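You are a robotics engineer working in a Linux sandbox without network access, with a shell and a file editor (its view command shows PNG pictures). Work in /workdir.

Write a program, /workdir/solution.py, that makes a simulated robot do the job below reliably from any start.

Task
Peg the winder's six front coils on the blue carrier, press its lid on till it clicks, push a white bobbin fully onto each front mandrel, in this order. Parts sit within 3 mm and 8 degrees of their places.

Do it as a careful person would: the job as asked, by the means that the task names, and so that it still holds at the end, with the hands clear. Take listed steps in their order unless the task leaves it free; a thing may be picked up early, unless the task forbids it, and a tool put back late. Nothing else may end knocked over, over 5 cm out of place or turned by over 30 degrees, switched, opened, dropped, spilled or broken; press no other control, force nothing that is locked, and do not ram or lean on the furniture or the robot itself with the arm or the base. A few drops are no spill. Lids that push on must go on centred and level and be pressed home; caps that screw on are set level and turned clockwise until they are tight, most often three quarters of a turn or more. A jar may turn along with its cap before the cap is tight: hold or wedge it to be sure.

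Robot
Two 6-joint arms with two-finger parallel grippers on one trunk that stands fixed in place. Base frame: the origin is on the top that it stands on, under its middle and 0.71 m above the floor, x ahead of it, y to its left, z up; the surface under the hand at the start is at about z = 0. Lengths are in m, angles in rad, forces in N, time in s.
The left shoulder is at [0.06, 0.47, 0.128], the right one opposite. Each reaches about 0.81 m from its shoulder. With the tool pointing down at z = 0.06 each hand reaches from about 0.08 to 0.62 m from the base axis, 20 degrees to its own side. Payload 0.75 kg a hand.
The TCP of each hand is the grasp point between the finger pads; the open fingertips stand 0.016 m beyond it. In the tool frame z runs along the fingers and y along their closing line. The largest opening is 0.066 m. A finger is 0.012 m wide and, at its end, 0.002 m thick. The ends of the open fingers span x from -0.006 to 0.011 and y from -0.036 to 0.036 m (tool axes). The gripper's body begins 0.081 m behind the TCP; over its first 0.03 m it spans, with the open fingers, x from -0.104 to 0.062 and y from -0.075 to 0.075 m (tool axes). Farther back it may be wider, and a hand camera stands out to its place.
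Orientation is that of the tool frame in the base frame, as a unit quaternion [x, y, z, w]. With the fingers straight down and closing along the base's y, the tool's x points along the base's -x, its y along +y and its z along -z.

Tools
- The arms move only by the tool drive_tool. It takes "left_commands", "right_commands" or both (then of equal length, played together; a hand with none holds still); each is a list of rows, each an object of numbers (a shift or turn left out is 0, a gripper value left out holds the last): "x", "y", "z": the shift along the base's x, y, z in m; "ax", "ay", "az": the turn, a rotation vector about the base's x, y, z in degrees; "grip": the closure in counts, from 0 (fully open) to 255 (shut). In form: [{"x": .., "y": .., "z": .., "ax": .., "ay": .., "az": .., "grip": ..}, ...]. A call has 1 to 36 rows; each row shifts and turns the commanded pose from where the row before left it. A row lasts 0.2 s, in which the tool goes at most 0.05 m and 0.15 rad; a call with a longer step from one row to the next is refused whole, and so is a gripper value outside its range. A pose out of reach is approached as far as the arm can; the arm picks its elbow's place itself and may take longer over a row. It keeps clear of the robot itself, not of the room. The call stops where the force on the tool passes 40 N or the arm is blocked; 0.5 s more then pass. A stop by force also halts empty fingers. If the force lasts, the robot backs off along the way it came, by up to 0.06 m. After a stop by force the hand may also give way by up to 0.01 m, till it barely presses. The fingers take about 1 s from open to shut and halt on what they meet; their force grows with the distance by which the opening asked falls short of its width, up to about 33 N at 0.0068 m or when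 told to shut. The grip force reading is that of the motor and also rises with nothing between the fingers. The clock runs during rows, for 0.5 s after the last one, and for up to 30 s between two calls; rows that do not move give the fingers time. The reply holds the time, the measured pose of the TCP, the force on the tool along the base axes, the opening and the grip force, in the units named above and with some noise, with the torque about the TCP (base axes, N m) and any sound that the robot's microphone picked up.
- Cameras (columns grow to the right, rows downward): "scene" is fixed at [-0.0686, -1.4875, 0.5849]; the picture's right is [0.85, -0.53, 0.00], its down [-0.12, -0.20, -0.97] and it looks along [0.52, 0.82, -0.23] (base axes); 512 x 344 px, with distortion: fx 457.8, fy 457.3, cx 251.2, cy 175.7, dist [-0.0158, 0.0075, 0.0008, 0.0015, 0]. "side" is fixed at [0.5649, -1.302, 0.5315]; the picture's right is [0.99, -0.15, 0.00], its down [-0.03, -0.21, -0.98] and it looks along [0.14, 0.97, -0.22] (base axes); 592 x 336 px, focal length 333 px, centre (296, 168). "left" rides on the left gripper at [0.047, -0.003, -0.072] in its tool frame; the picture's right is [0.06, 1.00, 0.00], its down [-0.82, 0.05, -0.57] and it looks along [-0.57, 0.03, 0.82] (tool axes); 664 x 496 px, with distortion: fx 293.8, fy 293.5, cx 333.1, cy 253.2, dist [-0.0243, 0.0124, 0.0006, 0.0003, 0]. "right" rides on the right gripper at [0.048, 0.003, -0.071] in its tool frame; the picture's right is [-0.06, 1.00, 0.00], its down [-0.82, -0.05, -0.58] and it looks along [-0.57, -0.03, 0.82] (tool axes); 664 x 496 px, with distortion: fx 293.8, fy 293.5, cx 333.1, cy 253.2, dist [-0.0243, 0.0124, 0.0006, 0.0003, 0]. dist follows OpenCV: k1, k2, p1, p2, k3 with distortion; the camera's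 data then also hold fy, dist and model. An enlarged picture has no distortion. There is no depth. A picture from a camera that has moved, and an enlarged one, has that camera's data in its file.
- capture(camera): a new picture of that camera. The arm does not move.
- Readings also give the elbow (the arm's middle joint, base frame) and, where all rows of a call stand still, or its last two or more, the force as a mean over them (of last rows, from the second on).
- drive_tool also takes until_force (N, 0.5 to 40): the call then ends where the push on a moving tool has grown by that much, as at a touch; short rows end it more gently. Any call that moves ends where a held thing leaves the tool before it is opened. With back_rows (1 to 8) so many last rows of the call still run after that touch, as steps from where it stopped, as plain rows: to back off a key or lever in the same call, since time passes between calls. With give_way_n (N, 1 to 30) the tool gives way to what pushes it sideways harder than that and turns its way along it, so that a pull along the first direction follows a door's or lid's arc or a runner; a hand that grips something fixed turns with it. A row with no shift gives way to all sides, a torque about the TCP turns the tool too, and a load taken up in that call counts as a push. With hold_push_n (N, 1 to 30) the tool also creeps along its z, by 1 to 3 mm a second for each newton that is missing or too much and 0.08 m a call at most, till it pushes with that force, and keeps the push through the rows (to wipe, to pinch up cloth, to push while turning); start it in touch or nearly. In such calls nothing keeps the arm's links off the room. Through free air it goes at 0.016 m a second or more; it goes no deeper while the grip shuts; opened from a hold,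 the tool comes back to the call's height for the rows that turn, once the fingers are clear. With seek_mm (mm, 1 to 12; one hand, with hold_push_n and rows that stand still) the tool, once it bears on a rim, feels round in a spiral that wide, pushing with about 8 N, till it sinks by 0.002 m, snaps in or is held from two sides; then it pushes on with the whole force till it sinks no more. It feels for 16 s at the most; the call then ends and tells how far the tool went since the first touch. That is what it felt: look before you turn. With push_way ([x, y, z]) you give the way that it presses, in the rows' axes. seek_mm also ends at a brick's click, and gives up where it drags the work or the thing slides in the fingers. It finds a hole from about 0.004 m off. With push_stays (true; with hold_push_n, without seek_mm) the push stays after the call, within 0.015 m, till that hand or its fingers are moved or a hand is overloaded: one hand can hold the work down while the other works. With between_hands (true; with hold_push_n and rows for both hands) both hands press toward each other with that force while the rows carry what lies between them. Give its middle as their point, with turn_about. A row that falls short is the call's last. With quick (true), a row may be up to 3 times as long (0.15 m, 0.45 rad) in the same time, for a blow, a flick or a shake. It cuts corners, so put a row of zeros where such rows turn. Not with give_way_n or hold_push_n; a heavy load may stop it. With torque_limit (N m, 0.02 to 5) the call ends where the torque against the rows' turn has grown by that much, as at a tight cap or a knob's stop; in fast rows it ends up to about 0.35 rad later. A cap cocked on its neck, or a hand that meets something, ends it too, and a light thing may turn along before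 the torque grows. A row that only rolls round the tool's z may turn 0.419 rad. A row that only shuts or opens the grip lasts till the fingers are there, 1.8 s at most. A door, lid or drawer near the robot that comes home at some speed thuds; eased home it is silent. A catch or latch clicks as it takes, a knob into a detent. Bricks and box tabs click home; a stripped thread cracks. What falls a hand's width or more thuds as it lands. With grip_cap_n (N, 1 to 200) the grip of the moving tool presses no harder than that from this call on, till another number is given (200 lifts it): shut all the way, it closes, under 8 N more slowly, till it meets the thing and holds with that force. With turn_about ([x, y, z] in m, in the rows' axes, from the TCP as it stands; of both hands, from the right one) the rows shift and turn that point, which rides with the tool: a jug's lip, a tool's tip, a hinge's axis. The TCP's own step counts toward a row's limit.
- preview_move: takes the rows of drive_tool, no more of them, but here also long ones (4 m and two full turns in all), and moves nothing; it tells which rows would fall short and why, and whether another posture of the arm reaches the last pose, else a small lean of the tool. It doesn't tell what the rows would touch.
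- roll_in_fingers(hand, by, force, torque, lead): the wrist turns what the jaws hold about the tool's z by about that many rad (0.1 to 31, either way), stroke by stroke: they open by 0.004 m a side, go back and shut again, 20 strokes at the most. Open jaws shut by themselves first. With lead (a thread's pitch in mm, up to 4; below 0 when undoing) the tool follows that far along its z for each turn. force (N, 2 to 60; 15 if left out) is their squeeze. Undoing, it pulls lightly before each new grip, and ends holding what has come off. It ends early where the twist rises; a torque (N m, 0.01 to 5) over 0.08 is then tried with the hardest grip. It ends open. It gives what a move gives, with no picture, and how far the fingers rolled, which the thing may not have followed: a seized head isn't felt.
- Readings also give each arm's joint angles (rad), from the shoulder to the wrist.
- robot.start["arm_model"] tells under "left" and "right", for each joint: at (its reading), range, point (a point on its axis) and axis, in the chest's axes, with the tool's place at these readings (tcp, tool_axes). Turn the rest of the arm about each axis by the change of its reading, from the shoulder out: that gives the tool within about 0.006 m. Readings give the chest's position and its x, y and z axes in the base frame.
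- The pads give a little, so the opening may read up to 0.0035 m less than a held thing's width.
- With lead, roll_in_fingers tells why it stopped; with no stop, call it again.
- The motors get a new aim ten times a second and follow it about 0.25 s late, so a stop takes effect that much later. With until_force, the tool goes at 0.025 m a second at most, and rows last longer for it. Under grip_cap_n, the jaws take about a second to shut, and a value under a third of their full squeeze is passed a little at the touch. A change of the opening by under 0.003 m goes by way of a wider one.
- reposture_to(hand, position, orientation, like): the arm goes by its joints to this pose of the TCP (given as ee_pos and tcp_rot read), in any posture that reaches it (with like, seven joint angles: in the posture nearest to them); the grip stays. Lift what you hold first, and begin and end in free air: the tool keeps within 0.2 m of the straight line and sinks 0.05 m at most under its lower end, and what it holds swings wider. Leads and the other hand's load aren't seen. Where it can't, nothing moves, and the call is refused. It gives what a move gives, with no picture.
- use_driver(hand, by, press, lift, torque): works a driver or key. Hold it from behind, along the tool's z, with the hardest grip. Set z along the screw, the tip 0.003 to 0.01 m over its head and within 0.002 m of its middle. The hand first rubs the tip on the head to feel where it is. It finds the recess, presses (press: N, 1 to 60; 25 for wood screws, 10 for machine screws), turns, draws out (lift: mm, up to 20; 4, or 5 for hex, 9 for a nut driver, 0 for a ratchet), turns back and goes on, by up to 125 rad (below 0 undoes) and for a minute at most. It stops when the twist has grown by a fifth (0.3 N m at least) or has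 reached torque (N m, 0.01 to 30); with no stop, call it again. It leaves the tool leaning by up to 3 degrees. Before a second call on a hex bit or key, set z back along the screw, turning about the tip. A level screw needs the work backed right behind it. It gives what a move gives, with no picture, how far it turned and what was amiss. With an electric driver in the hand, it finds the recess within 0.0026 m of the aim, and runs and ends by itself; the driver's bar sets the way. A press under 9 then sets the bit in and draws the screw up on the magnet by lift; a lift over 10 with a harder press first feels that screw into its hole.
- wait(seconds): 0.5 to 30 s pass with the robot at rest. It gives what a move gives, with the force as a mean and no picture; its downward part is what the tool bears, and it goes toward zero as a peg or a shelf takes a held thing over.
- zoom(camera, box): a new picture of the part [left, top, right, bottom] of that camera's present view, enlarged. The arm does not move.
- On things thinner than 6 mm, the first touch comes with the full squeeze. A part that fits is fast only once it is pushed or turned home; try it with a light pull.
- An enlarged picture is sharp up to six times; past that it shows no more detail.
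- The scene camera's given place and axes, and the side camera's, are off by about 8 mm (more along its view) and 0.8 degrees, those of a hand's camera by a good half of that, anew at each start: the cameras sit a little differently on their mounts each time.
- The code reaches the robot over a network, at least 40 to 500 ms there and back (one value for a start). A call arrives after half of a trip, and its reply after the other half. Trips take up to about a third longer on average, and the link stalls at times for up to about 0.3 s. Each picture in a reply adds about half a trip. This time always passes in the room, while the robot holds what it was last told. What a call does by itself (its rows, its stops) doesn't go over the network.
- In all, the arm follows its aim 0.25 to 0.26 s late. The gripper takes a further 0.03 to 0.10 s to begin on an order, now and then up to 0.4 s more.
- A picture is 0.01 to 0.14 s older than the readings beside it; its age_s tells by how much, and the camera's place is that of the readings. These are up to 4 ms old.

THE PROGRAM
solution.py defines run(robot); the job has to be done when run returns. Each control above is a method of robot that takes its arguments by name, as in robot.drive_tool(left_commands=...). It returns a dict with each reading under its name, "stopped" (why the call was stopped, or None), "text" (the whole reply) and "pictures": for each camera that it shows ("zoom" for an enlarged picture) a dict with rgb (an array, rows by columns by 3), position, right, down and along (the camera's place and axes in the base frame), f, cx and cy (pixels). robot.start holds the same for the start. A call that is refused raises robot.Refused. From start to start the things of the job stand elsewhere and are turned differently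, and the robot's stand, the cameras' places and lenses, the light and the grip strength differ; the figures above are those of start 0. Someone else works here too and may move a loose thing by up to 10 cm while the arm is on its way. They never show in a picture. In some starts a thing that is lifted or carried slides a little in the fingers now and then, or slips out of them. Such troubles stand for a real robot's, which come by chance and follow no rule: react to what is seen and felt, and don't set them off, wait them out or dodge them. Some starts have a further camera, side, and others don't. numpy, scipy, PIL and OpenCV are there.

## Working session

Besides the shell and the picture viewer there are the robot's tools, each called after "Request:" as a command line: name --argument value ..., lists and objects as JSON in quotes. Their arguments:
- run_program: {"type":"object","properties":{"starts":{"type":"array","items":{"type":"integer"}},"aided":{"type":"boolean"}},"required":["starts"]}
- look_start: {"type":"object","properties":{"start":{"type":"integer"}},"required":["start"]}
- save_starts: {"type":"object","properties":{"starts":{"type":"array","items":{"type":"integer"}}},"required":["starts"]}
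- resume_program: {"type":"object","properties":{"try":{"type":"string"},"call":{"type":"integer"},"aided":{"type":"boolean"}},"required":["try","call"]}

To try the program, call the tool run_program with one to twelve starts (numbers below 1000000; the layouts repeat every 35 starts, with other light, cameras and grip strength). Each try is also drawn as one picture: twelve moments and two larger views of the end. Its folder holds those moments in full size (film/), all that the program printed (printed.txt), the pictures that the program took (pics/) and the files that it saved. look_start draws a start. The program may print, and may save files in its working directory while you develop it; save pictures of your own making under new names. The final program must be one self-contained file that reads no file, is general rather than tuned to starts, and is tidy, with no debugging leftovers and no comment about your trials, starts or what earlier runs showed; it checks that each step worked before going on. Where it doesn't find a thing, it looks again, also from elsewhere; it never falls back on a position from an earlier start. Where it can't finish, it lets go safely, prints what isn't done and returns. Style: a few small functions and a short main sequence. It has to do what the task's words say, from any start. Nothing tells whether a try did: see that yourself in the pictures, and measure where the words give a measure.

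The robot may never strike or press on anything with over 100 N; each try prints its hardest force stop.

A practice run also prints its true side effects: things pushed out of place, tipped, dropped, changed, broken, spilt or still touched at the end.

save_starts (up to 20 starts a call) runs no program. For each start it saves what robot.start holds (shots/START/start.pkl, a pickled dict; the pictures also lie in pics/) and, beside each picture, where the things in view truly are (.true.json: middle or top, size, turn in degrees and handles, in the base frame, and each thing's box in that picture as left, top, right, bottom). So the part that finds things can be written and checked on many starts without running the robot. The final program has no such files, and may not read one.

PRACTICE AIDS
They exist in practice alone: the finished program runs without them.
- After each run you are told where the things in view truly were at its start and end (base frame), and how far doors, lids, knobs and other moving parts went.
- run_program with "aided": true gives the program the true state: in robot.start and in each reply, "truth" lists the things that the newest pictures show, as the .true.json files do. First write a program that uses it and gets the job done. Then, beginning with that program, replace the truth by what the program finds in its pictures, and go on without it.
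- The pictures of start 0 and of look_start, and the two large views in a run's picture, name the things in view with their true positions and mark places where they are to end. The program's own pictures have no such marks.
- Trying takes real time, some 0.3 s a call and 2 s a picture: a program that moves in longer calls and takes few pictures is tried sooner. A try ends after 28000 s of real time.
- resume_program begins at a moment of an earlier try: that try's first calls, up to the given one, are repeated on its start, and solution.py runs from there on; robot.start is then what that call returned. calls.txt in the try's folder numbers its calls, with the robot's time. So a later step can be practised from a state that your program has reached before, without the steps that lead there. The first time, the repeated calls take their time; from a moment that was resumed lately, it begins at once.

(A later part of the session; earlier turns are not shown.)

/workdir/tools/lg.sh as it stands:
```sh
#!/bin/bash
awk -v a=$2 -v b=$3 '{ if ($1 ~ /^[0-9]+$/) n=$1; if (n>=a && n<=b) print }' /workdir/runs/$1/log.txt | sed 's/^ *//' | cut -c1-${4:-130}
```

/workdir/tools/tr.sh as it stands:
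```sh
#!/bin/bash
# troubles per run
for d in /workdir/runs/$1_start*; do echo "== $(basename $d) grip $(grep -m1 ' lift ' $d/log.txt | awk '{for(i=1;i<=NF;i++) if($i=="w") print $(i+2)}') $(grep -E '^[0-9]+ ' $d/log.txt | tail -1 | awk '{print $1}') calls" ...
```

Request:
run_program --starts '[74,75,76,77,78,79,80,81,82,83,84,85]'

```text
start 74: the program ran to its end; ended at 980 s after 672 calls; force stops 0; side effects: none; picture: runs/043_start74/film.png
truly, at the start (base frame, m): blue coil carrier middle [0.266, 0.086, 0.013], turned -90.0 degrees; wound coil middle [0.398, 0.124, 0.227], turned -90.0 degrees; wound coil middle [0.398, 0.024, 0.227], turned -90.0 degrees; wound coil middle [0.398, -0.076, 0.227], turned -90.0 degrees; wound coil middle [0.398, -0.176, 0.227], turned -90.0 degrees; wound coil middle [0.398, -0.276, 0.227], turned -90.0 degrees; wound coil middle [0.398, -0.376, 0.227], turned -90.0 degrees; clear carrier lid middle [0.21, -0.075, 0.024], turned -90.0 degrees; wound coil middle [0.635, 0.124, 0.297], turned -90.0 degrees; wound coil middle [0.635, 0.024, 0.297], turned -90.0 degrees; wound coil middle [0.635, -0.076, 0.297], turned -90.0 degrees; wound coil middle [0.635, -0.176, 0.297], turned -90.0 degrees; wound coil middle [0.635, -0.276, 0.297], turned -90.0 degrees; wound coil middle [0.635, -0.376, 0.297], turned -90.0 degrees; white bobbin middle [0.222, -0.311, 0.019], turned -87.0 degrees; white bobbin middle [0.224, -0.355, 0.019], turned -87.0 degrees
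truly, at the end (base frame, m): blue coil carrier middle [0.212, 0.053, 0.013], turned -91.0 degrees; wound coil middle [0.233, 0.096, 0.021], turned -91.0 degrees; wound coil middle [0.192, 0.097, 0.021], turned -92.0 degrees; wound coil middle [0.232, 0.052, 0.021], turned -91.0 degrees; wound coil middle [0.191, 0.053, 0.021], turned -91.0 degrees; wound coil middle [0.231, 0.008, 0.021], turned -92.0 degrees; wound coil middle [0.19, 0.009, 0.021], turned -92.0 degrees; clear carrier lid middle [0.212, 0.053, 0.03], turned -91.0 degrees; wound coil middle [0.635, 0.124, 0.297], turned -90.0 degrees; wound coil middle [0.635, 0.024, 0.297], turned -90.0 degrees; wound coil middle [0.635, -0.076, 0.297], turned -90.0 degrees; wound coil middle [0.635, -0.176, 0.297], turned -90.0 degrees; wound coil middle [0.635, -0.276, 0.297], turned -90.0 degrees; wound coil middle [0.635, -0.376, 0.297], turned -90.0 degrees; white bobbin middle [0.399, -0.376, 0.227], turned -90.0 degrees; white bobbin middle [0.399, 0.024, 0.227], turned -90.0 degrees

start 75: the program ran to its end; ended at 808 s after 596 calls; force stops 0; side effects: none; picture: runs/043_start75/film.png
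truly, at the start (base frame, m): blue coil carrier middle [0.307, 0.085, 0.013], turned -107.0 degrees; wound coil middle [0.448, 0.124, 0.227], turned -90.0 degrees; wound coil middle [0.448, 0.024, 0.227], turned -90.0 degrees; wound coil middle [0.448, -0.076, 0.227], turned -90.0 degrees; wound coil middle [0.448, -0.176, 0.227], turned -90.0 degrees; wound coil middle [0.448, -0.276, 0.227], turned -90.0 degrees; wound coil middle [0.448, -0.376, 0.227], turned -90.0 degrees; clear carrier lid middle [0.271, -0.082, 0.024], turned -24.0 degrees; wound coil middle [0.685, 0.124, 0.297], turned -90.0 degrees; wound coil middle [0.685, 0.024, 0.297], turned -90.0 degrees; wound coil middle [0.685, -0.076, 0.297], turned -90.0 degrees; wound coil middle [0.685, -0.176, 0.297], turned -90.0 degrees; wound coil middle [0.685, -0.276, 0.297], turned -90.0 degrees; wound coil middle [0.685, -0.376, 0.297], turned -90.0 degrees; white bobbin middle [0.307, -0.367, 0.019], turned -119.0 degrees; white bobbin middle [0.286, -0.405, 0.019], turned -119.0 degrees
truly, at the end (base frame, m): blue coil carrier middle [0.195, 0.053, 0.013], turned -90.0 degrees; wound coil middle [0.216, 0.097, 0.021], turned -90.0 degrees; wound coil middle [0.174, 0.097, 0.021], turned -90.0 degrees; wound coil middle [0.216, 0.053, 0.021], turned -90.0 degrees; wound coil middle [0.174, 0.053, 0.021], turned -91.0 degrees; wound coil middle [0.215, 0.009, 0.021], turned -91.0 degrees; wound coil middle [0.174, 0.009, 0.021], turned -90.0 degrees; clear carrier lid middle [0.195, 0.053, 0.03], turned -91.0 degrees; wound coil middle [0.685, 0.124, 0.297], turned -90.0 degrees; wound coil middle [0.685, 0.024, 0.297], turned -90.0 degrees; wound coil middle [0.685, -0.076, 0.297], turned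 -90.0 degrees; wound coil middle [0.685, -0.176, 0.297], turned -90.0 degrees; wound coil middle [0.685, -0.276, 0.297], turned -90.0 degrees; wound coil middle [0.685, -0.376, 0.297], turned -90.0 degrees; white bobbin middle [0.449, 0.124, 0.227], turned -90.0 degrees; white bobbin middle [0.449, 0.024, 0.227], turned -90.0 degrees

start 76: the program ran to its end; ended at 980 s after 579 calls; force stops 0; side effects: none; picture: runs/043_start76/film.png
truly, at the start (base frame, m): blue coil carrier middle [0.311, 0.087, 0.013], turned -90.0 degrees; wound coil middle [0.448, 0.124, 0.227], turned -90.0 degrees; wound coil middle [0.448, 0.024, 0.227], turned -90.0 degrees; wound coil middle [0.448, -0.076, 0.227], turned -90.0 degrees; wound coil middle [0.448, -0.176, 0.227], turned -90.0 degrees; wound coil middle [0.448, -0.276, 0.227], turned -90.0 degrees; wound coil middle [0.448, -0.376, 0.227], turned -90.0 degrees; clear carrier lid middle [0.283, -0.079, 0.024], turned -94.0 degrees; wound coil middle [0.685, 0.124, 0.297], turned -90.0 degrees; wound coil middle [0.685, 0.024, 0.297], turned -90.0 degrees; wound coil middle [0.685, -0.076, 0.297], turned -90.0 degrees; wound coil middle [0.685, -0.176, 0.297], turned -90.0 degrees; wound coil middle [0.685, -0.276, 0.297], turned -90.0 degrees; wound coil middle [0.685, -0.376, 0.297], turned -90.0 degrees; white bobbin middle [0.251, -0.357, 0.019], turned -61.0 degrees; white bobbin middle [0.273, -0.396, 0.019], turned -61.0 degrees
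truly, at the end (base frame, m): blue coil carrier middle [0.209, 0.048, 0.013], turned -90.0 degrees; wound coil middle [0.229, 0.092, 0.021], turned -90.0 degrees; wound coil middle [0.188, 0.092, 0.021], turned -90.0 degrees; wound coil middle [0.23, 0.048, 0.021], turned -90.0 degrees; wound coil middle [0.188, 0.048, 0.021], turned -89.0 degrees; wound coil middle [0.23, 0.004, 0.021], turned -90.0 degrees; wound coil middle [0.188, 0.004, 0.021], turned -90.0 degrees; clear carrier lid middle [0.209, 0.048, 0.03], turned -90.0 degrees; wound coil middle [0.685, 0.124, 0.297], turned -90.0 degrees; wound coil middle [0.685, 0.024, 0.297], turned -90.0 degrees; wound coil middle [0.685, -0.076, 0.297], turned -90.0 degrees; wound coil middle [0.685, -0.176, 0.297], turned -90.0 degrees; wound coil middle [0.685, -0.276, 0.297], turned -90.0 degrees; wound coil middle [0.685, -0.376, 0.297], turned -90.0 degrees; white bobbin middle [0.449, -0.276, 0.227], turned -90.0 degrees; white bobbin middle [0.449, 0.024, 0.227], turned -90.0 degrees

start 77: the program ran to its end; ended at 975 s after 665 calls; force stops 0; side effects: none; picture: runs/043_start77/film.png
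truly, at the start (base frame, m): blue coil carrier middle [0.265, 0.098, 0.013], turned -97.0 degrees; wound coil middle [0.448, 0.124, 0.227], turned -90.0 degrees; wound coil middle [0.448, 0.024, 0.227], turned -90.0 degrees; wound coil middle [0.448, -0.076, 0.227], turned -90.0 degrees; wound coil middle [0.448, -0.176, 0.227], turned -90.0 degrees; wound coil middle [0.448, -0.276, 0.227], turned -90.0 degrees; wound coil middle [0.448, -0.376, 0.227], turned -90.0 degrees; clear carrier lid middle [0.258, -0.07, 0.024], turned -87.0 degrees; wound coil middle [0.685, 0.124, 0.297], turned -90.0 degrees; wound coil middle [0.685, 0.024, 0.297], turned -90.0 degrees; wound coil middle [0.685, -0.076, 0.297], turned -90.0 degrees; wound coil middle [0.685, -0.176, 0.297], turned -90.0 degrees; wound coil middle [0.685, -0.276, 0.297], turned -90.0 degrees; wound coil middle [0.685, -0.376, 0.297], turned -90.0 degrees; white bobbin middle [0.297, -0.361, 0.019], turned -108.0 degrees; white bobbin middle [0.284, -0.403, 0.019], turned -108.0 degrees
truly, at the end (base frame, m): blue coil carrier middle [0.204, 0.062, 0.013], turned -91.0 degrees; wound coil middle [0.226, 0.106, 0.021], turned -91.0 degrees; wound coil middle [0.184, 0.106, 0.021], turned -91.0 degrees; wound coil middle [0.225, 0.062, 0.021], turned -90.0 degrees; wound coil middle [0.183, 0.063, 0.021], turned -90.0 degrees; wound coil middle [0.225, 0.018, 0.021], turned -90.0 degrees; wound coil middle [0.183, 0.019, 0.021], turned -91.0 degrees; clear carrier lid middle [0.204, 0.062, 0.03], turned -91.0 degrees; wound coil middle [0.685, 0.124, 0.297], turned -90.0 degrees; wound coil middle [0.685, 0.024, 0.297], turned -90.0 degrees; wound coil middle [0.685, -0.076, 0.297], turned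 -90.0 degrees; wound coil middle [0.685, -0.176, 0.297], turned -90.0 degrees; wound coil middle [0.685, -0.276, 0.297], turned -90.0 degrees; wound coil middle [0.685, -0.376, 0.297], turned -90.0 degrees; white bobbin middle [0.449, 0.124, 0.227], turned -90.0 degrees; white bobbin middle [0.449, 0.024, 0.227], turned -90.0 degrees

start 78: the program ran to its end; ended at 1042 s after 592 calls; force stops 0; side effects: none; picture: runs/043_start78/film.png
truly, at the start (base frame, m): blue coil carrier middle [0.221, 0.084, 0.013], turned -91.0 degrees; wound coil middle [0.448, 0.124, 0.227], turned -90.0 degrees; wound coil middle [0.448, 0.024, 0.227], turned -90.0 degrees; wound coil middle [0.448, -0.076, 0.227], turned -90.0 degrees; wound coil middle [0.448, -0.176, 0.227], turned -90.0 degrees; wound coil middle [0.448, -0.276, 0.227], turned -90.0 degrees; wound coil middle [0.448, -0.376, 0.227], turned -90.0 degrees; clear carrier lid middle [0.268, -0.08, 0.024], turned -94.0 degrees; wound coil middle [0.685, 0.124, 0.297], turned -90.0 degrees; wound coil middle [0.685, 0.024, 0.297], turned -90.0 degrees; wound coil middle [0.685, -0.076, 0.297], turned -90.0 degrees; wound coil middle [0.685, -0.176, 0.297], turned -90.0 degrees; wound coil middle [0.685, -0.276, 0.297], turned -90.0 degrees; wound coil middle [0.685, -0.376, 0.297], turned -90.0 degrees; white bobbin middle [0.284, -0.326, 0.019], turned -106.0 degrees; white bobbin middle [0.272, -0.368, 0.019], turned -106.0 degrees
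truly, at the end (base frame, m): blue coil carrier middle [0.209, 0.055, 0.013], turned -91.0 degrees; wound coil middle [0.231, 0.098, 0.021], turned -91.0 degrees; wound coil middle [0.189, 0.1, 0.021], turned -92.0 degrees; wound coil middle [0.23, 0.055, 0.021], turned -91.0 degrees; wound coil middle [0.188, 0.056, 0.021], turned -91.0 degrees; wound coil middle [0.229, 0.01, 0.021], turned -91.0 degrees; wound coil middle [0.187, 0.012, 0.021], turned -91.0 degrees; clear carrier lid middle [0.209, 0.055, 0.03], turned -91.0 degrees; wound coil middle [0.685, 0.124, 0.297], turned -90.0 degrees; wound coil middle [0.685, 0.024, 0.297], turned -90.0 degrees; wound coil middle [0.685, -0.076, 0.297], turned -90.0 degrees; wound coil middle [0.685, -0.176, 0.297], turned -90.0 degrees; wound coil middle [0.685, -0.276, 0.297], turned -90.0 degrees; wound coil middle [0.685, -0.376, 0.297], turned -90.0 degrees; white bobbin middle [0.449, 0.124, 0.227], turned -90.0 degrees; white bobbin middle [0.449, 0.024, 0.227], turned -90.0 degrees

start 79: the program ran to its end; ended at 1018 s after 618 calls; force stops 0; side effects: none; picture: runs/043_start79/film.png
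truly, at the start (base frame, m): blue coil carrier middle [0.283, 0.087, 0.013], turned -97.0 degrees; wound coil middle [0.448, 0.124, 0.227], turned -90.0 degrees; wound coil middle [0.448, 0.024, 0.227], turned -90.0 degrees; wound coil middle [0.448, -0.076, 0.227], turned -90.0 degrees; wound coil middle [0.448, -0.176, 0.227], turned -90.0 degrees; wound coil middle [0.448, -0.276, 0.227], turned -90.0 degrees; wound coil middle [0.448, -0.376, 0.227], turned -90.0 degrees; clear carrier lid middle [0.268, -0.074, 0.024], turned -90.0 degrees; wound coil middle [0.685, 0.124, 0.297], turned -90.0 degrees; wound coil middle [0.685, 0.024, 0.297], turned -90.0 degrees; wound coil middle [0.685, -0.076, 0.297], turned -90.0 degrees; wound coil middle [0.685, -0.176, 0.297], turned -90.0 degrees; wound coil middle [0.685, -0.276, 0.297], turned -90.0 degrees; wound coil middle [0.685, -0.376, 0.297], turned -90.0 degrees; white bobbin middle [0.259, -0.356, 0.019], turned -96.0 degrees; white bobbin middle [0.255, -0.4, 0.019], turned -96.0 degrees
truly, at the end (base frame, m): blue coil carrier middle [0.209, 0.046, 0.013], turned -91.0 degrees; wound coil middle [0.23, 0.09, 0.021], turned -92.0 degrees; wound coil middle [0.189, 0.09, 0.021], turned -92.0 degrees; wound coil middle [0.229, 0.046, 0.021], turned -92.0 degrees; wound coil middle [0.187, 0.046, 0.021], turned -91.0 degrees; wound coil middle [0.228, 0.002, 0.021], turned -92.0 degrees; wound coil middle [0.187, 0.003, 0.021], turned -91.0 degrees; clear carrier lid middle [0.209, 0.046, 0.03], turned -91.0 degrees; wound coil middle [0.685, 0.124, 0.297], turned -90.0 degrees; wound coil middle [0.685, 0.024, 0.297], turned -90.0 degrees; wound coil middle [0.685, -0.076, 0.297], turned -90.0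 degrees; wound coil middle [0.685, -0.176, 0.297], turned -90.0 degrees; wound coil middle [0.685, -0.276, 0.297], turned -90.0 degrees; wound coil middle [0.685, -0.376, 0.297], turned -90.0 degrees; white bobbin middle [0.449, 0.124, 0.227], turned -90.0 degrees; white bobbin middle [0.449, 0.024, 0.227], turned -90.0 degrees

start 80: the program ran to its end; ended at 1052 s after 579 calls; force stops 0; side effects: none; picture: runs/043_start80/film.png
truly, at the start (base frame, m): blue coil carrier middle [0.292, 0.095, 0.013], turned -105.0 degrees; wound coil middle [0.448, 0.124, 0.227], turned -90.0 degrees; wound coil middle [0.448, 0.024, 0.227], turned -90.0 degrees; wound coil middle [0.448, -0.076, 0.227], turned -90.0 degrees; wound coil middle [0.448, -0.176, 0.227], turned -90.0 degrees; wound coil middle [0.448, -0.276, 0.227], turned -90.0 degrees; wound coil middle [0.448, -0.376, 0.227], turned -90.0 degrees; clear carrier lid middle [0.281, -0.077, 0.024], turned -82.0 degrees; wound coil middle [0.685, 0.124, 0.297], turned -90.0 degrees; wound coil middle [0.685, 0.024, 0.297], turned -90.0 degrees; wound coil middle [0.685, -0.076, 0.297], turned -90.0 degrees; wound coil middle [0.685, -0.176, 0.297], turned -90.0 degrees; wound coil middle [0.685, -0.276, 0.297], turned -90.0 degrees; wound coil middle [0.685, -0.376, 0.297], turned -90.0 degrees; white bobbin middle [0.304, -0.333, 0.019], turned -119.0 degrees; white bobbin middle [0.283, -0.372, 0.019], turned -119.0 degrees
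truly, at the end (base frame, m): blue coil carrier middle [0.215, 0.064, 0.013], turned -92.0 degrees; wound coil middle [0.238, 0.107, 0.021], turned -92.0 degrees; wound coil middle [0.196, 0.109, 0.021], turned -92.0 degrees; wound coil middle [0.236, 0.064, 0.021], turned -92.0 degrees; wound coil middle [0.194, 0.065, 0.021], turned -92.0 degrees; wound coil middle [0.234, 0.019, 0.021], turned -93.0 degrees; wound coil middle [0.192, 0.021, 0.021], turned -91.0 degrees; clear carrier lid middle [0.215, 0.064, 0.03], turned -93.0 degrees; wound coil middle [0.685, 0.124, 0.297], turned -90.0 degrees; wound coil middle [0.685, 0.024, 0.297], turned -90.0 degrees; wound coil middle [0.685, -0.076, 0.297], turned -90.0 degrees; wound coil middle [0.685, -0.176, 0.297], turned -90.0 degrees; wound coil middle [0.685, -0.276, 0.297], turned -90.0 degrees; wound coil middle [0.685, -0.376, 0.297], turned -90.0 degrees; white bobbin middle [0.449, 0.124, 0.227], turned -90.0 degrees; white bobbin middle [0.449, 0.024, 0.227], turned -90.0 degrees

start 81: the program ran to its end; ended at 949 s after 597 calls; force stops 0; side effects: none; picture: runs/043_start81/film.png
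truly, at the start (base frame, m): blue coil carrier middle [0.263, 0.094, 0.013], turned -79.0 degrees; wound coil middle [0.398, 0.124, 0.227], turned -90.0 degrees; wound coil middle [0.398, 0.024, 0.227], turned -90.0 degrees; wound coil middle [0.398, -0.076, 0.227], turned -90.0 degrees; wound coil middle [0.398, -0.176, 0.227], turned -90.0 degrees; wound coil middle [0.398, -0.276, 0.227], turned -90.0 degrees; wound coil middle [0.398, -0.376, 0.227], turned -90.0 degrees; clear carrier lid middle [0.222, -0.073, 0.024], turned -92.0 degrees; wound coil middle [0.635, 0.124, 0.297], turned -90.0 degrees; wound coil middle [0.635, 0.024, 0.297], turned -90.0 degrees; wound coil middle [0.635, -0.076, 0.297], turned -90.0 degrees; wound coil middle [0.635, -0.176, 0.297], turned -90.0 degrees; wound coil middle [0.635, -0.276, 0.297], turned -90.0 degrees; wound coil middle [0.635, -0.376, 0.297], turned -90.0 degrees; white bobbin middle [0.263, -0.334, 0.019], turned -87.0 degrees; white bobbin middle [0.265, -0.378, 0.019], turned -87.0 degrees
truly, at the end (base frame, m): blue coil carrier middle [0.2, 0.058, 0.013], turned -90.0 degrees; wound coil middle [0.221, 0.102, 0.021], turned -90.0 degrees; wound coil middle [0.179, 0.102, 0.021], turned -91.0 degrees; wound coil middle [0.221, 0.058, 0.021], turned -91.0 degrees; wound coil middle [0.179, 0.058, 0.021], turned -89.0 degrees; wound coil middle [0.221, 0.014, 0.021], turned -89.0 degrees; wound coil middle [0.179, 0.014, 0.021], turned -90.0 degrees; clear carrier lid middle [0.2, 0.058, 0.03], turned -90.0 degrees; wound coil middle [0.635, 0.124, 0.297], turned -90.0 degrees; wound coil middle [0.635, 0.024, 0.297], turned -90.0 degrees; wound coil middle [0.635, -0.076, 0.297], turned -90.0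 degrees; wound coil middle [0.635, -0.176, 0.297], turned -90.0 degrees; wound coil middle [0.635, -0.276, 0.297], turned -90.0 degrees; wound coil middle [0.635, -0.376, 0.297], turned -90.0 degrees; white bobbin middle [0.399, -0.376, 0.227], turned -90.0 degrees; white bobbin middle [0.399, 0.024, 0.227], turned -90.0 degrees

start 82: the program ran to its end; ended at 1083 s after 632 calls; force stops 0; side effects: none; picture: runs/043_start82/film.png
truly, at the start (base frame, m): blue coil carrier middle [0.225, 0.106, 0.013], turned 173.0 degrees; wound coil middle [0.448, 0.124, 0.227], turned -90.0 degrees; wound coil middle [0.448, 0.024, 0.227], turned -90.0 degrees; wound coil middle [0.448, -0.076, 0.227], turned -90.0 degrees; wound coil middle [0.448, -0.176, 0.227], turned -90.0 degrees; wound coil middle [0.448, -0.276, 0.227], turned -90.0 degrees; wound coil middle [0.448, -0.376, 0.227], turned -90.0 degrees; clear carrier lid middle [0.257, -0.071, 0.024], turned -101.0 degrees; wound coil middle [0.685, 0.124, 0.297], turned -90.0 degrees; wound coil middle [0.685, 0.024, 0.297], turned -90.0 degrees; wound coil middle [0.685, -0.076, 0.297], turned -90.0 degrees; wound coil middle [0.685, -0.176, 0.297], turned -90.0 degrees; wound coil middle [0.685, -0.276, 0.297], turned -90.0 degrees; wound coil middle [0.685, -0.376, 0.297], turned -90.0 degrees; white bobbin middle [0.327, -0.356, 0.019], turned -110.0 degrees; white bobbin middle [0.312, -0.397, 0.019], turned -110.0 degrees
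truly, at the end (base frame, m): blue coil carrier middle [0.195, 0.06, 0.013], turned 91.0 degrees; wound coil middle [0.215, 0.104, 0.021], turned -89.0 degrees; wound coil middle [0.173, 0.103, 0.021], turned -88.0 degrees; wound coil middle [0.216, 0.061, 0.021], turned -89.0 degrees; wound coil middle [0.174, 0.06, 0.021], turned -88.0 degrees; wound coil middle [0.217, 0.016, 0.021], turned -88.0 degrees; wound coil middle [0.175, 0.015, 0.021], turned -88.0 degrees; clear carrier lid middle [0.195, 0.06, 0.03], turned -89.0 degrees; wound coil middle [0.685, 0.124, 0.297], turned -90.0 degrees; wound coil middle [0.685, 0.024, 0.297], turned -90.0 degrees; wound coil middle [0.685, -0.076, 0.297], turned -90.0 degrees; wound coil middle [0.685, -0.176, 0.297], turned -90.0 degrees; wound coil middle [0.685, -0.276, 0.297], turned -90.0 degrees; wound coil middle [0.685, -0.376, 0.297], turned -90.0 degrees; white bobbin middle [0.449, 0.124, 0.227], turned -90.0 degrees; white bobbin middle [0.449, 0.024, 0.227], turned -90.0 degrees

start 83: the program ran to its end; ended at 830 s after 616 calls; force stops 1, the hardest at 40 N; side effects: none; picture: runs/043_start83/film.png
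truly, at the start (base frame, m): blue coil carrier middle [0.209, 0.041, 0.013], turned -87.0 degrees; wound coil middle [0.398, 0.074, 0.227], turned -90.0 degrees; wound coil middle [0.398, -0.026, 0.227], turned -90.0 degrees; wound coil middle [0.398, -0.126, 0.227], turned -90.0 degrees; wound coil middle [0.398, -0.226, 0.227], turned -90.0 degrees; wound coil middle [0.398, -0.326, 0.227], turned -90.0 degrees; wound coil middle [0.398, -0.426, 0.227], turned -90.0 degrees; clear carrier lid middle [0.263, -0.124, 0.024], turned -83.0 degrees; wound coil middle [0.635, 0.074, 0.297], turned -90.0 degrees; wound coil middle [0.635, -0.026, 0.297], turned -90.0 degrees; wound coil middle [0.635, -0.126, 0.297], turned -90.0 degrees; wound coil middle [0.635, -0.226, 0.297], turned -90.0 degrees; wound coil middle [0.635, -0.326, 0.297], turned -90.0 degrees; wound coil middle [0.635, -0.426, 0.297], turned -90.0 degrees; white bobbin middle [0.229, -0.365, 0.019], turned -74.0 degrees; white bobbin middle [0.241, -0.407, 0.019], turned -74.0 degrees
truly, at the end (base frame, m): blue coil carrier middle [0.204, 0.057, 0.013], turned -91.0 degrees; wound coil middle [0.225, 0.1, 0.021], turned -91.0 degrees; wound coil middle [0.184, 0.101, 0.021], turned -91.0 degrees; wound coil middle [0.225, 0.057, 0.021], turned -92.0 degrees; wound coil middle [0.183, 0.057, 0.021], turned -91.0 degrees; wound coil middle [0.224, 0.012, 0.021], turned -91.0 degrees; wound coil middle [0.182, 0.013, 0.021], turned -91.0 degrees; clear carrier lid middle [0.204, 0.057, 0.03], turned -91.0 degrees; wound coil middle [0.635, 0.074, 0.297], turned -90.0 degrees; wound coil middle [0.635, -0.026, 0.297], turned -90.0 degrees; wound coil middle [0.635, -0.126, 0.297], turned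 -90.0 degrees; wound coil middle [0.635, -0.226, 0.297], turned -90.0 degrees; wound coil middle [0.635, -0.326, 0.297], turned -90.0 degrees; wound coil middle [0.635, -0.426, 0.297], turned -90.0 degrees; white bobbin middle [0.399, -0.026, 0.227], turned -90.0 degrees; white bobbin middle [0.399, -0.426, 0.227], turned -90.0 degrees

start 84: the program ran to its end; ended at 942 s after 578 calls; force stops 0; side effects: none; picture: runs/043_start84/film.png
truly, at the start (base frame, m): blue coil carrier middle [0.239, 0.096, 0.013], turned -105.0 degrees; wound coil middle [0.448, 0.124, 0.227], turned -90.0 degrees; wound coil middle [0.448, 0.024, 0.227], turned -90.0 degrees; wound coil middle [0.448, -0.076, 0.227], turned -90.0 degrees; wound coil middle [0.448, -0.176, 0.227], turned -90.0 degrees; wound coil middle [0.448, -0.276, 0.227], turned -90.0 degrees; wound coil middle [0.448, -0.376, 0.227], turned -90.0 degrees; clear carrier lid middle [0.27, -0.075, 0.024], turned -90.0 degrees; wound coil middle [0.685, -0.076, 0.297], turned -90.0 degrees; wound coil middle [0.685, -0.176, 0.297], turned -90.0 degrees; wound coil middle [0.685, -0.276, 0.297], turned -90.0 degrees; wound coil middle [0.685, -0.376, 0.297], turned -90.0 degrees; white bobbin middle [0.257, -0.358, 0.019], turned -94.0 degrees; white bobbin middle [0.254, -0.402, 0.019], turned -94.0 degrees; white bobbin middle [0.251, -0.445, 0.019], turned -94.0 degrees; white bobbin middle [0.216, -0.355, 0.019], turned -94.0 degrees
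truly, at the end (base frame, m): blue coil carrier middle [0.198, 0.049, 0.013], turned -90.0 degrees; wound coil middle [0.219, 0.093, 0.021], turned -89.0 degrees; wound coil middle [0.177, 0.093, 0.021], turned -89.0 degrees; wound coil middle [0.219, 0.049, 0.021], turned -89.0 degrees; wound coil middle [0.178, 0.048, 0.021], turned -89.0 degrees; wound coil middle [0.22, 0.005, 0.021], turned -90.0 degrees; wound coil middle [0.178, 0.005, 0.021], turned -89.0 degrees; clear carrier lid middle [0.198, 0.049, 0.03], turned -89.0 degrees; wound coil middle [0.685, -0.076, 0.297], turned -90.0 degrees; wound coil middle [0.685, -0.176, 0.297], turned -90.0 degrees; wound coil middle [0.685, -0.276, 0.297], turned -90.0 degrees; wound coil middle [0.685, -0.376, 0.297], turned -90.0 degrees; white bobbin middle [0.449, 0.124, 0.227], turned -90.0 degrees; white bobbin middle [0.449, 0.024, 0.227], turned -90.0 degrees; white bobbin middle [0.449, -0.376, 0.227], turned -90.0 degrees; white bobbin middle [0.449, -0.276, 0.227], turned -90.0 degrees

start 85: the program ran to its end; ended at 829 s after 589 calls; force stops 0; side effects: none; picture: runs/043_start85/film.png
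truly, at the start (base frame, m): blue coil carrier middle [0.27, 0.086, 0.013], turned -87.0 degrees; wound coil middle [0.398, 0.024, 0.227], turned -90.0 degrees; wound coil middle [0.398, -0.076, 0.227], turned -90.0 degrees; wound coil middle [0.398, -0.176, 0.227], turned -90.0 degrees; wound coil middle [0.398, -0.276, 0.227], turned -90.0 degrees; wound coil middle [0.398, -0.376, 0.227], turned -90.0 degrees; clear carrier lid middle [0.225, -0.083, 0.024], turned -85.0 degrees; wound coil middle [0.635, 0.124, 0.297], turned -90.0 degrees; wound coil middle [0.635, 0.024, 0.297], turned -90.0 degrees; wound coil middle [0.635, -0.076, 0.297], turned -90.0 degrees; wound coil middle [0.635, -0.176, 0.297], turned -90.0 degrees; wound coil middle [0.635, -0.276, 0.297], turned -90.0 degrees; wound coil middle [0.635, -0.376, 0.297], turned -90.0 degrees; white bobbin middle [0.225, -0.342, 0.019], turned -68.0 degrees; white bobbin middle [0.242, -0.383, 0.019], turned -68.0 degrees; white bobbin middle [0.259, -0.423, 0.019], turned -68.0 degrees
truly, at the end (base frame, m): blue coil carrier middle [0.201, 0.064, 0.013], turned -90.0 degrees; wound coil middle [0.222, 0.108, 0.021], turned -90.0 degrees; wound coil middle [0.18, 0.109, 0.021], turned -90.0 degrees; wound coil middle [0.221, 0.064, 0.021], turned -91.0 degrees; wound coil middle [0.179, 0.064, 0.021], turned -90.0 degrees; wound coil middle [0.221, 0.02, 0.021], turned -91.0 degrees; wound coil middle [0.179, 0.02, 0.021], turned -91.0 degrees; clear carrier lid middle [0.201, 0.064, 0.03], turned -91.0 degrees; wound coil middle [0.635, 0.124, 0.297], turned -90.0 degrees; wound coil middle [0.635, 0.024, 0.297], turned -90.0 degrees; wound coil middle [0.635, -0.076, 0.297], turned -90.0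 degrees; wound coil middle [0.635, -0.176, 0.297], turned -90.0 degrees; wound coil middle [0.635, -0.276, 0.297], turned -90.0 degrees; wound coil middle [0.635, -0.376, 0.297], turned -90.0 degrees; white bobbin middle [0.399, -0.376, 0.227], turned -90.0 degrees; white bobbin middle [0.399, 0.024, 0.227], turned -90.0 degrees
```

```bash
cd /workdir && tools/tr.sh 043 130 6; cat tools/forces.py | head -30; ls runs/043_start74 runs/043_start74/film
```

```text
== 043_start74 grip 32.7 672 calls
== 043_start75 grip 32.9 596 calls
at 261 in grab : the lid was not seen | 
== 043_start76 grip 32.6 579 calls
== 043_start77 grip 33.0 665 calls
== 043_start78 grip 32.3 592 calls
at 265 in grab : the lid was not seen | 
== 043_start79 grip 20.7 618 calls
== 043_start80 grip 33.0 579 calls
== 043_start81 grip 32.9 597 calls
== 043_start82 grip 31.1 632 calls
== 043_start83 grip 22.3 616 calls
== 043_start84 grip 32.8 578 calls
== 043_start85 grip 23.5 589 calls
at 43 in grab : the carrier was not seen | 
"""unexpected contact forces per run: tools/forces.py RUNNO..."""
import glob,re,sys,numpy as np
from collections import defaultdict
by=defaultdict(list)
for r in sys.argv[1:]:
  for f in sorted(glob.glob(f'/workdir/runs/{r}_*/log.txt')):
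    for l in open(f):
        m=re.match(r'(\d+) (\w*) ([lr]) t [\d.]+ \[([^\]]*)\] F \[([^\]]*)\] w ([\d.]+) ([\d.]+)(.*)',l)
        if m:
            F=np.array(m[5].split(),float); tag=m[2]+('_shut' if m[2]=='grab' and float(m[7])>5 else '')
            by[tag].append((np.linalg.norm(F),f.split('/')[3],m[1],m[3],m[4],F,'STOP' if 'limit' in m[8] or 'blocked' in m[8] else ''))
for t,v in by.items():
    if t in('slide',): continue
    v.sort(key=lambda x:-x[0]); a=np.array([x[0] for x in v])
    print(t,len(v),'p50 %.1f p99 %.1f'%tuple(np.percentile(a,[50,99])))
    for x in v[:4]:
        if x[0]>11: print('    %.0f'%x[0],*x[1:])
runs/043_start74:
calls.txt
film
film.png
log.pkl
log.txt
pics
printed.txt
solution.py
v001.jpg
v002.jpg
v003.jpg
v004.jpg
v005.jpg
v006.jpg
v007.jpg
v008.jpg
v009.jpg
v010.jpg
v011.jpg
v012.jpg
v013.jpg
v014.jpg
v015.jpg
v016.jpg
v017.jpg
v018.jpg
v019.jpg
v020.jpg
v021.jpg
v022.jpg
v023.jpg
v024.jpg
v025.jpg
v026.jpg
v027.jpg
v028.jpg
v029.jpg
v030.jpg
v031.jpg
v032.jpg
v033.jpg
v034.jpg
v035.jpg
v036.jpg
v037.jpg
v038.jpg
v039.jpg
v040.jpg
v041.jpg
v042.jpg
v043.jpg
v044.jpg
v045.jpg
v046.jpg
v047.jpg
v048.jpg
v049.jpg
v050.jpg
v051.jpg
v052.jpg
v053.jpg
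v054.jpg
v055.jpg
v056.jpg
v057.jpg
v058.jpg
v059.jpg
v060.jpg
v061.jpg
v062.jpg
v063.jpg
v064.jpg
v065.jpg
v066.jpg
v067.jpg
v068.jpg
v069.jpg
v070.jpg
v071.jpg
v072.jpg
v073.jpg
v074.jpg
v075.jpg
v076.jpg
v077.jpg
v078.jpg
v079.jpg
v080.jpg
v081.jpg
v082.jpg
v083.jpg
v084.jpg
v085.jpg
v086.jpg
v087.jpg
v088.jpg
v089.jpg
v090.jpg
v091.jpg
v092.jpg
v093.jpg
v094.jpg
v095.jpg
v096.jpg
v097.jpg
v098.jpg
v099.jpg
v100.jpg
v101.jpg
v102.jpg
v103.jpg
v104.jpg
v105.jpg
v106.jpg
v107.jpg
v108.jpg
v109.jpg
v110.jpg
v111.jpg
v112.jpg
v113.jpg
v114.jpg
v115.jpg
v116.jpg
v117.jpg
v118.jpg
v119.jpg
v120.jpg
v121.jpg
v122.jpg
v123.jpg
v124.jpg
v125.jpg
v126.jpg
v127.jpg
v128.jpg
v129.jpg
v130.jpg
v131.jpg
v132.jpg
v133.jpg
v134.jpg
v135.jpg
v136.jpg
v137.jpg
v138.jpg
v139.jpg
v140.jpg
v141.jpg
v142.jpg
v143.jpg
v144.jpg

runs/043_start74/film:
00_0s.png
01_37s.png
02_73s.png
03_110s.png
04_157s.png
05_220s.png
06_346s.png
07_476s.png
08_618s.png
09_725s.png
10_848s.png
11_980s.png
```

```bash
cd /workdir && python tools/forces.py 043 | cut -c1-150 | head -70; grep -n "limit" runs/043_start83/log.txt | cut -c1-200
```

```text
face 314 p50 2.5 p99 6.1
find_stations 25 p50 3.0 p99 4.5
rest 115 p50 2.4 p99 3.6
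hover 232 p50 4.8 p99 7.6
grab 629 p50 2.2 p99 8.1
approach 1072 p50 2.3 p99 5.8
grab_shut 206 p50 5.0 p99 8.4
lift 244 p50 2.5 p99 7.6
put_down 114 p50 1.6 p99 3.3
let_go 412 p50 2.4 p99 6.7
    21 043_start83 571 r  388.3 -307.5  239.2 [-19.2  -8.8  -0.3] 
    21 043_start85 547 r  394.7 -281.5  232.6 [-18.2  -9.4   1.5] 
    14 043_start83 612 r  390.5 -409.6  235.7 [-14.   -3.   -1.9] 
draw_carrier 12 p50 5.8 p99 6.6
peg_coil 72 p50 1.4 p99 2.3
enter 185 p50 3.2 p99 8.2
close_lid 60 p50 5.4 p99 8.8
stand_bobbin 26 p50 2.6 p99 3.6
mount_bobbin 72 p50 3.5 p99 5.0
 6 p50 2.3 p99 2.8
press_bobbin 6 p50 5.7 p99 6.4
594:432 slide l t 602.9 [386.8 -25.8 227.9] F [ 1.9 -1.1 -0.1] w 22.1 22.2 stopped in row 2 (left hand): the force on the tool passed its limit at 40 N (the readings 
```

View /workdir/runs/043_start83/film.png

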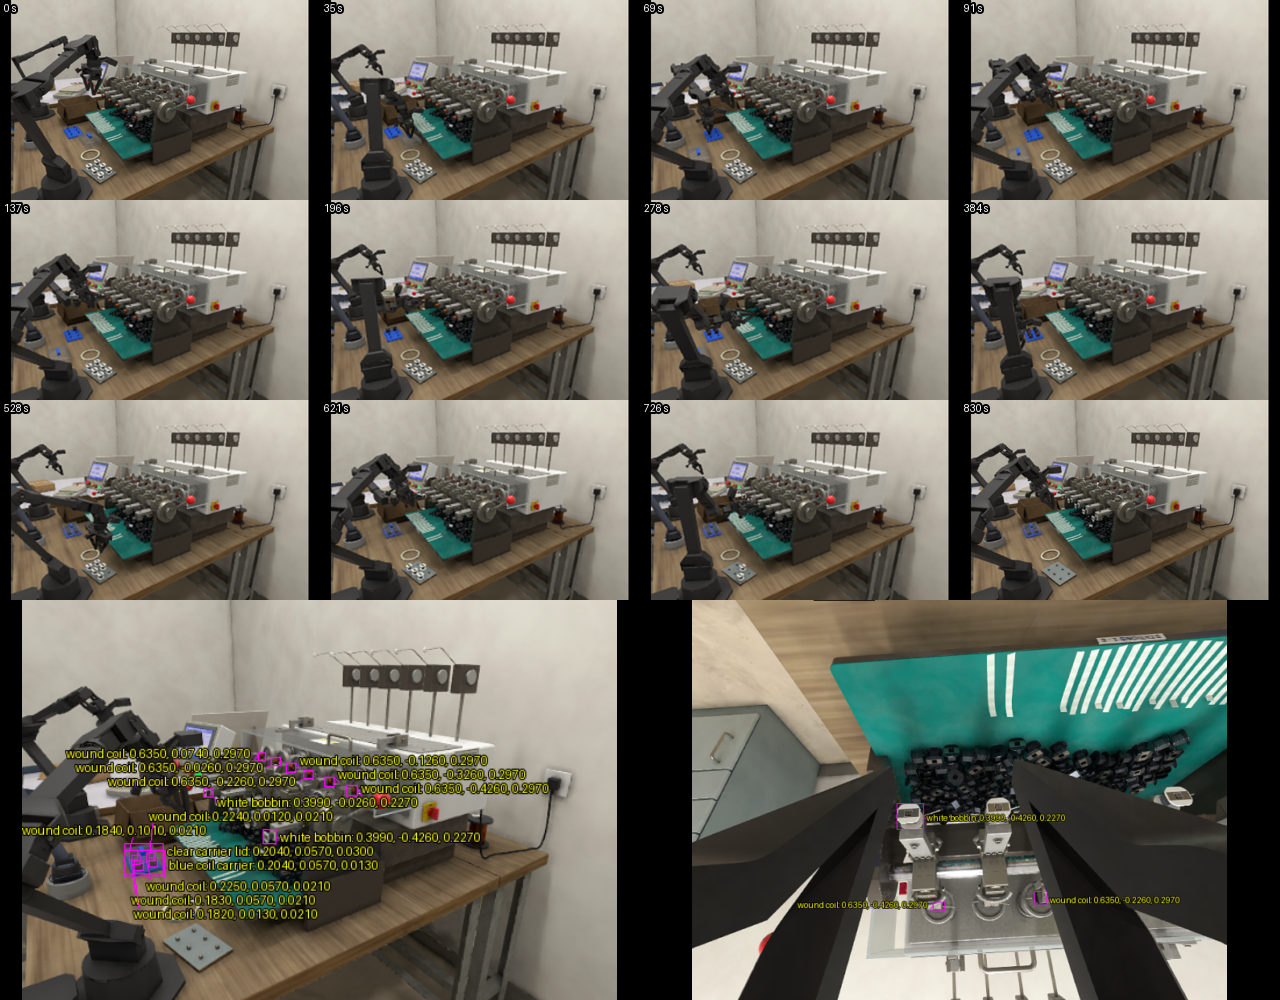

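```bash
cd /workdir && tools/lg.sh 043_start83 420 440 170; for s in 74 75 76 77 78 79 80 81 82 83 84 85; do echo -n "$s: "; awk '/> fit_bobbin/{n++} /part on/{if(n>0) v[n]=$0} END{for(i=1;i<=n;i++){split(v[i],a,/[][]/); split(a[2],b," "); printf "%s ", b[3]} print ""}' runs/043_start$s/log.txt; done
```

```text
420 slide l t 590.2 [372.5 -25.8 227.6] F [-5.2  9.6  1.1] w 22.7 22.2  
421 slide l t 591.8 [375.9 -25.2 228.2] F [-15.2  11.5   1.2] w 22.7 22.4  
422 slide l t 592.8 [377.  -26.  228.1] F [-13.2  10.    0. ] w 22.6 21.7  
423 slide l t 593.8 [378.4 -26.7 228. ] F [-16.6  14.    0.8] w 21.9 22.1  
424 slide l t 594.8 [378.9 -26.8 228. ] F [-15.9  12.4  -0.1] w 21.9 22.2  
425 slide l t 595.8 [379.7 -26.7 228. ] F [-16.   12.1   0.2] w 21.9 22.1  
426 slide l t 596.8 [380.7 -26.7 228.2] F [-18.8  14.7   0.5] w 21.9 21.9  
427 slide l t 597.8 [381.4 -26.8 228.2] F [-21.1  19.6   0.3] w 21.9 22.1  
428 slide l t 598.8 [382.5 -26.5 228.2] F [-21.9  20.   -0.1] w 21.9 21.8  
429 slide l t 599.8 [383.6 -26.4 228.1] F [-25.3  22.5   0.8] w 21.8 22.4  
430 slide l t 600.8 [384.6 -26.3 228.1] F [-25.7  27.2  -0.4] w 21.8 22.1  
431 slide l t 601.8 [385.7 -26.2 228.1] F [-26.4  25.8   1.3] w 21.8 22.3  
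432 slide l t 602.9 [386.8 -25.8 227.9] F [ 1.9 -1.1 -0.1] w 22.1 22.2 stopped in row 2 (left hand): the force on the tool passed its limit at 40 N (the readings 
slide -> 0.0151
433 let_go l t 603.9 [386.5 -25.8 227.9] F [-0.1  1.2 -0.8] w 34.9 0.1  
434 let_go l t 605.7 [350.9 -28.1 229.5] F [ 0.2 -6.3 -0.9] w 34.9 0.1  
435 face l t 606.7 [309.7 -26.3 230.5] F [ 0.4 -5.6 -0.9] w 45.1 0.1  
look v094 coil sh 0.88 [-1.   0.3  0.   0.4  1.4  0.2] at [383.8 -25.  226.4]
part on [-1.   0.3 -4.   0.4  1.4  0.2]
> press_bobbin l call 436
437 press_bobbin l t 608.8 [309.4 -25.5 229.6] F [ 0.9 -6.4 -0.3] w 12.0 0.1  
438 approach l t 611.0 [365.  -24.9 227.9] F [-2.1  5.2  0.3] w 12.0 0.0  
439 approach l t 612.8 [363.5 -24.8 230. ] F [-1.7  6.8  0.1] w 12.0 0.1  
approach 2 calls, miss [-0.   0.2  0.5  0.  -0.2 -0.3]
440 press_bobbin l t 614.0 [368.1 -25.6 230.2] F [-1.4  5.2 -0.6] w 12.0 0.1  
74: 0.5 3. 0.3 0.1 0.1 0. 
75: 0.1 0.4 0.5 0.6 0.6 0.7 
76: 0.5 0.4 1. 1.3 0.7 0.5 
77: 0.7 0.6 1. 0.4 0.2 0.5 
78: -0. 0.3 0.5 0.1 0.5 0.5 
79: -0.2 -0. 0.8 1. 0.8 0.4 
80: 0. -0.6 0.4 0.3 0. 0.3 
81: 0.4 0.3 0.4 1.2 0.8 1. 
82: 1.1 1. 0.4 0.3 1. 0.4 
83: 0.4 0.6 1.1 0.3 0.1 0.4 
84: 0.2 -0.3 0.5 0.5 0.3 -0.2 
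85: 0.9 0.7 -0.3 1.2 1.1 1.2 
```

```bash
cd /workdir && grep -n "> fit_bobbin\|> move_coil\|part on\|> press" runs/043_start74/log.txt | sed 's/  */ /g' | cut -c1-100 | head -50
```

```text
65:> move_coil l call 50
68: part on [ 0.6 0. 0.1 -1.5 -0.3 0. ]
110:> move_coil l call 82
113: part on [-1.4 -0.8 -1.2 -1.2 -0.6 -0. ]
161:> move_coil r call 120
164: part on [ 2.9 -1.8 1.7 0.1 -0.3 -0.3]
207:> move_coil r call 153
210: part on [ 2.4 -2.7 1.4 0.3 -0.4 -0.3]
253:> move_coil r call 186
256: part on [ 1.9 -2.6 0. 0.2 -0.3 -0.1]
299:> move_coil r call 219
302: part on [ 1.1 -0.9 0. 0.1 -0.2 0.2]
450:> fit_bobbin l call 336
540: part on [-0.5 0.1 0.5 1.1 -0.4 0.2]
541:> fit_bobbin l call 396
635: part on [-1.4 0.8 3. 0.8 0.3 0. ]
637:> fit_bobbin r call 462
730: part on [-0.8 0.3 0.3 -0. -0.5 -0.3]
731:> fit_bobbin r call 522
817: part on [-0.9 0.6 0.1 -0. -0.4 -0.3]
818:> fit_bobbin r call 584
876: part on [-1.2 0.7 0.1 0.1 -0.5 -0.2]
877:> fit_bobbin r call 627
942: part on [-1. 2. 0. -0.8 0.2 -0.6]
```

```bash
cd /workdir && sed -n '110,135p;596,636p' runs/043_start74/log.txt | sed 's/  */ /g' | cut -c1-130
```

```text
> move_coil l call 82
83 face l t 125.6 [308.6 12.1 223.2] F [-0.9 -1.7 1.3] w 45.1 0.1 
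 look v019 coil sh 0.88 [-1.4 -0.8 2.8 -1.2 -0.6 -0. ] at [378.7 16.5 227.8]
 part on [-1.4 -0.8 -1.2 -1.2 -0.6 -0. ]
 > pull_coil l call 84
 > grab l coil call 84
85 grab l t 128.0 [314.3 14.9 230.7] F [ 0. -0.2 -2.2] w 34.7 0.1 
86 grab l t 128.8 [334. 16.6 232.4] F [-0.3 2.2 -1.1] w 34.7 0.1 
 look v020 coil sh 0.84 [ 0.2 -0.6 1. 0.2 0. -0.1] at [379.7 16. 227.6]
88 approach l t 131.5 [357.7 14.9 227.9] F [-1.2 4.7 -0.7] w 34.7 0.1 
89 approach l t 133.4 [358.5 15.9 230. ] F [-1.1 4.3 -0.4] w 34.7 0.0 
 approach 2 calls, miss [ 0.3 -0.3 -0.3 -0.2 -0.2 -0.2]
90 grab l t 135.5 [378.2 16.3 230.2] F [-2.4 4. 0.5] w 34.7 0.0 
 look v021 coil sh 0.77 [ 1. -0.5 -1.1 -0.3 0.8 0. ] at [378.6 14.9 226.2]
92 grab l t 137.3 [378.5 15.4 230.3] F [-2.6 4.4 0.3] w 22.6 33.4 
93 slide l t 138.4 [378.5 15.3 230.4] F [ 4.1 -6.4 0.3] w 22.6 33.3 
94 slide l t 140.0 [375.7 15. 230.2] F [15.7 -9.9 5.2] w 22.6 32.9 
95 slide l t 141.1 [374.1 15.3 230.4] F [ 18.3 -13.8 2.1] w 22.6 32.6 
96 slide l t 142.2 [372.2 15.1 230.6] F [ 17.2 -13.1 1.3] w 22.6 32.7 
97 slide l t 143.2 [370.8 15.1 230.5] F [ 18.3 -12.1 2.8] w 22.6 33.8 
98 slide l t 144.3 [369.4 15.1 230.6] F [ 17.6 -11.8 2.2] w 22.6 32.7 
99 slide l t 145.4 [367.8 15.3 230.5] F [ 17.6 -11.5 3. ] w 22.6 33.3 
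100 slide l t 146.4 [365.6 15.2 230.7] F [ 15.5 -10.9 2.9] w 22.6 32.9 
101 slide l t 147.5 [332. 1.4 224.4] F [ 1. -4.3 -0.3] w 22.6 32.9 
102 slide l t 149.2 [330.6 16.6 235. ] F [ 1.3 -4.3 -1.1] w 22.6 33.0 
 slide -> 0.0465
 look v084 coil sh 0.82 [0.3 1. 0.7 0.8 1. 0.2] at [139.9 -96.2 112.9]
 load [ 0.3 0.3 -14.6 1.3 1. 0.1]
 > mount_bobbin l call 436
437 face l t 667.1 [297.5 11.2 245.2] F [-0.5 -1.3 1.7] w 22.5 33.2 
 look v085 coil sh 0.77 [-0.5 -0. 1. -0.9 -1.1 -0.7] at [299.1 10.6 242.3]
 look v086 coil sh 0.75 [-0.5 -1.9 1.1 -8.8 -1.1 -0.7] at [299.1 10.6 242.3]
 look v087 coil sh 0.75 [-0.5 1.9 1. 6.9 -1. -0.7] at [299. 10.5 242.3]
 look v088 coil sh 0.46 [-0.8 0.1 2.2 -0.5 -2.6 0.5] at [300.8 10.5 245.1]
 look v089 coil sh 0.78 [-3.4 -0. 1.3 -1. 10.9 -0.9] at [299.1 10.6 242.3]
 look v090 coil sh 0.37 [-4.6 -0. 6.6 -0.5 -0.1 0.1] at [307.4 10.3 248.9]
 look v091 coil sh 0.52 [-4.6 -0.3 4.9 -2. -2.7 -0.5] at [302.1 10.2 241.9]
 load [ -0.3 0.2 -13.6 0.4 -0.1 -0.7]
439 mount_bobbin l t 671.8 [346.3 17.4 249.3] F [-0.7 4.4 -0.2] w 22.5 32.9 
 look v092 mandrel sh 0.70 [-1.7 0.1 2.6 -0.1 -1.1 -0.4] at [381.2 15. 227.9]
 > enter l call 440
441 approach l t 674.4 [356.2 12.8 231.7] F [-1.4 3.3 0.1] w 22.5 33.2 
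442 approach l t 676.3 [354.8 14.8 233.4] F [-1.8 4.2 -0.2] w 22.5 32.5 
443 approach l t 678.2 [355.3 15.5 231.2] F [-2.1 4.7 -0.1] w 22.5 32.5 
 approach 3 calls, miss [-0.4 0.1 -0.6 -0.1 -0.1 -0.1]
444 enter l t 679.6 [362.7 15.4 230.6] F [-0.6 4.8 -0.3] w 22.5 32.8 
 entered [ 0.1 -0. -13.7 -0. 0. -0. ]
445 slide l t 680.7 [363.9 15.5 230.9] F [-2.6 5. 0.2] w 22.5 33.2 
446 slide l t 682.4 [365.9 15.7 230.5] F [-13.3 8.5 0.7] w 22.5 32.9 
447 slide l t 683.5 [366.3 15.7 230.5] F [-16.1 9.9 -0.6] w 22.5 33.7 
448 slide l t 684.5 [367.7 15.6 230.7] F [-16.7 11.4 0.1] w 22.5 33.1 
449 slide l t 685.6 [369.1 15.6 230.8] F [-17.3 9.6 1.6] w 22.5 32.4 
450 slide l t 686.6 [370.7 15.6 230.6] F [-17.4 9.1 0.5] w 22.5 32.8 
451 slide l t 687.7 [372.7 15.8 230.5] F [-17.9 11.3 0.7] w 22.5 32.4 
452 slide l t 688.8 [374.3 15.7 230.7] F [-18.3 13.2 1.1] w 22.5 32.9 
453 slide l t 689.9 [376.1 15.7 230.5] F [-17. 12.6 0.1] w 22.5 33.8 
454 slide l t 690.9 [379.5 15.7 230.5] F [-19.9 15. -0.3] w 22.5 33.3 
455 slide l t 692.0 [379.8 15.8 230.4] F [-23.2 17.3 -0.5] w 22.3 33.2 
456 slide l t 693.1 [380. 15.8 230.3] F [-25.7 19.8 -0.8] w 22.5 33.0 
457 slide l t 694.7 [380. 15.3 230.6] F [-6.2 5.9 0.7] w 22.2 32.9 
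 slide -> 0.0173
458 let_go l t 695.8 [381.8 14.2 229.4] F [-0.2 0.5 -0.2] w 35.2 0.0 
459 let_go l t 697.5 [345.3 14.6 237.6] F [ 2.5 -5.2 -2.1] w 35.2 0.0 
460 face l t 698.5 [301.3 14.3 230.6] F [ 1.3 -4.8 -0.9] w 45.5 0.0 
 look v093 coil sh 0.81 [-1.4 0.8 7. 0.8 0.3 0. ] at [381.7 15.7 228.1]
 part on [-1.4 0.8 3. 0.8 0.3 0. ]
462 rest l t 704.5 [237.7 374.1 329.8] F [-0.7 -0.4 2.8] w 45.5 0.0 
```

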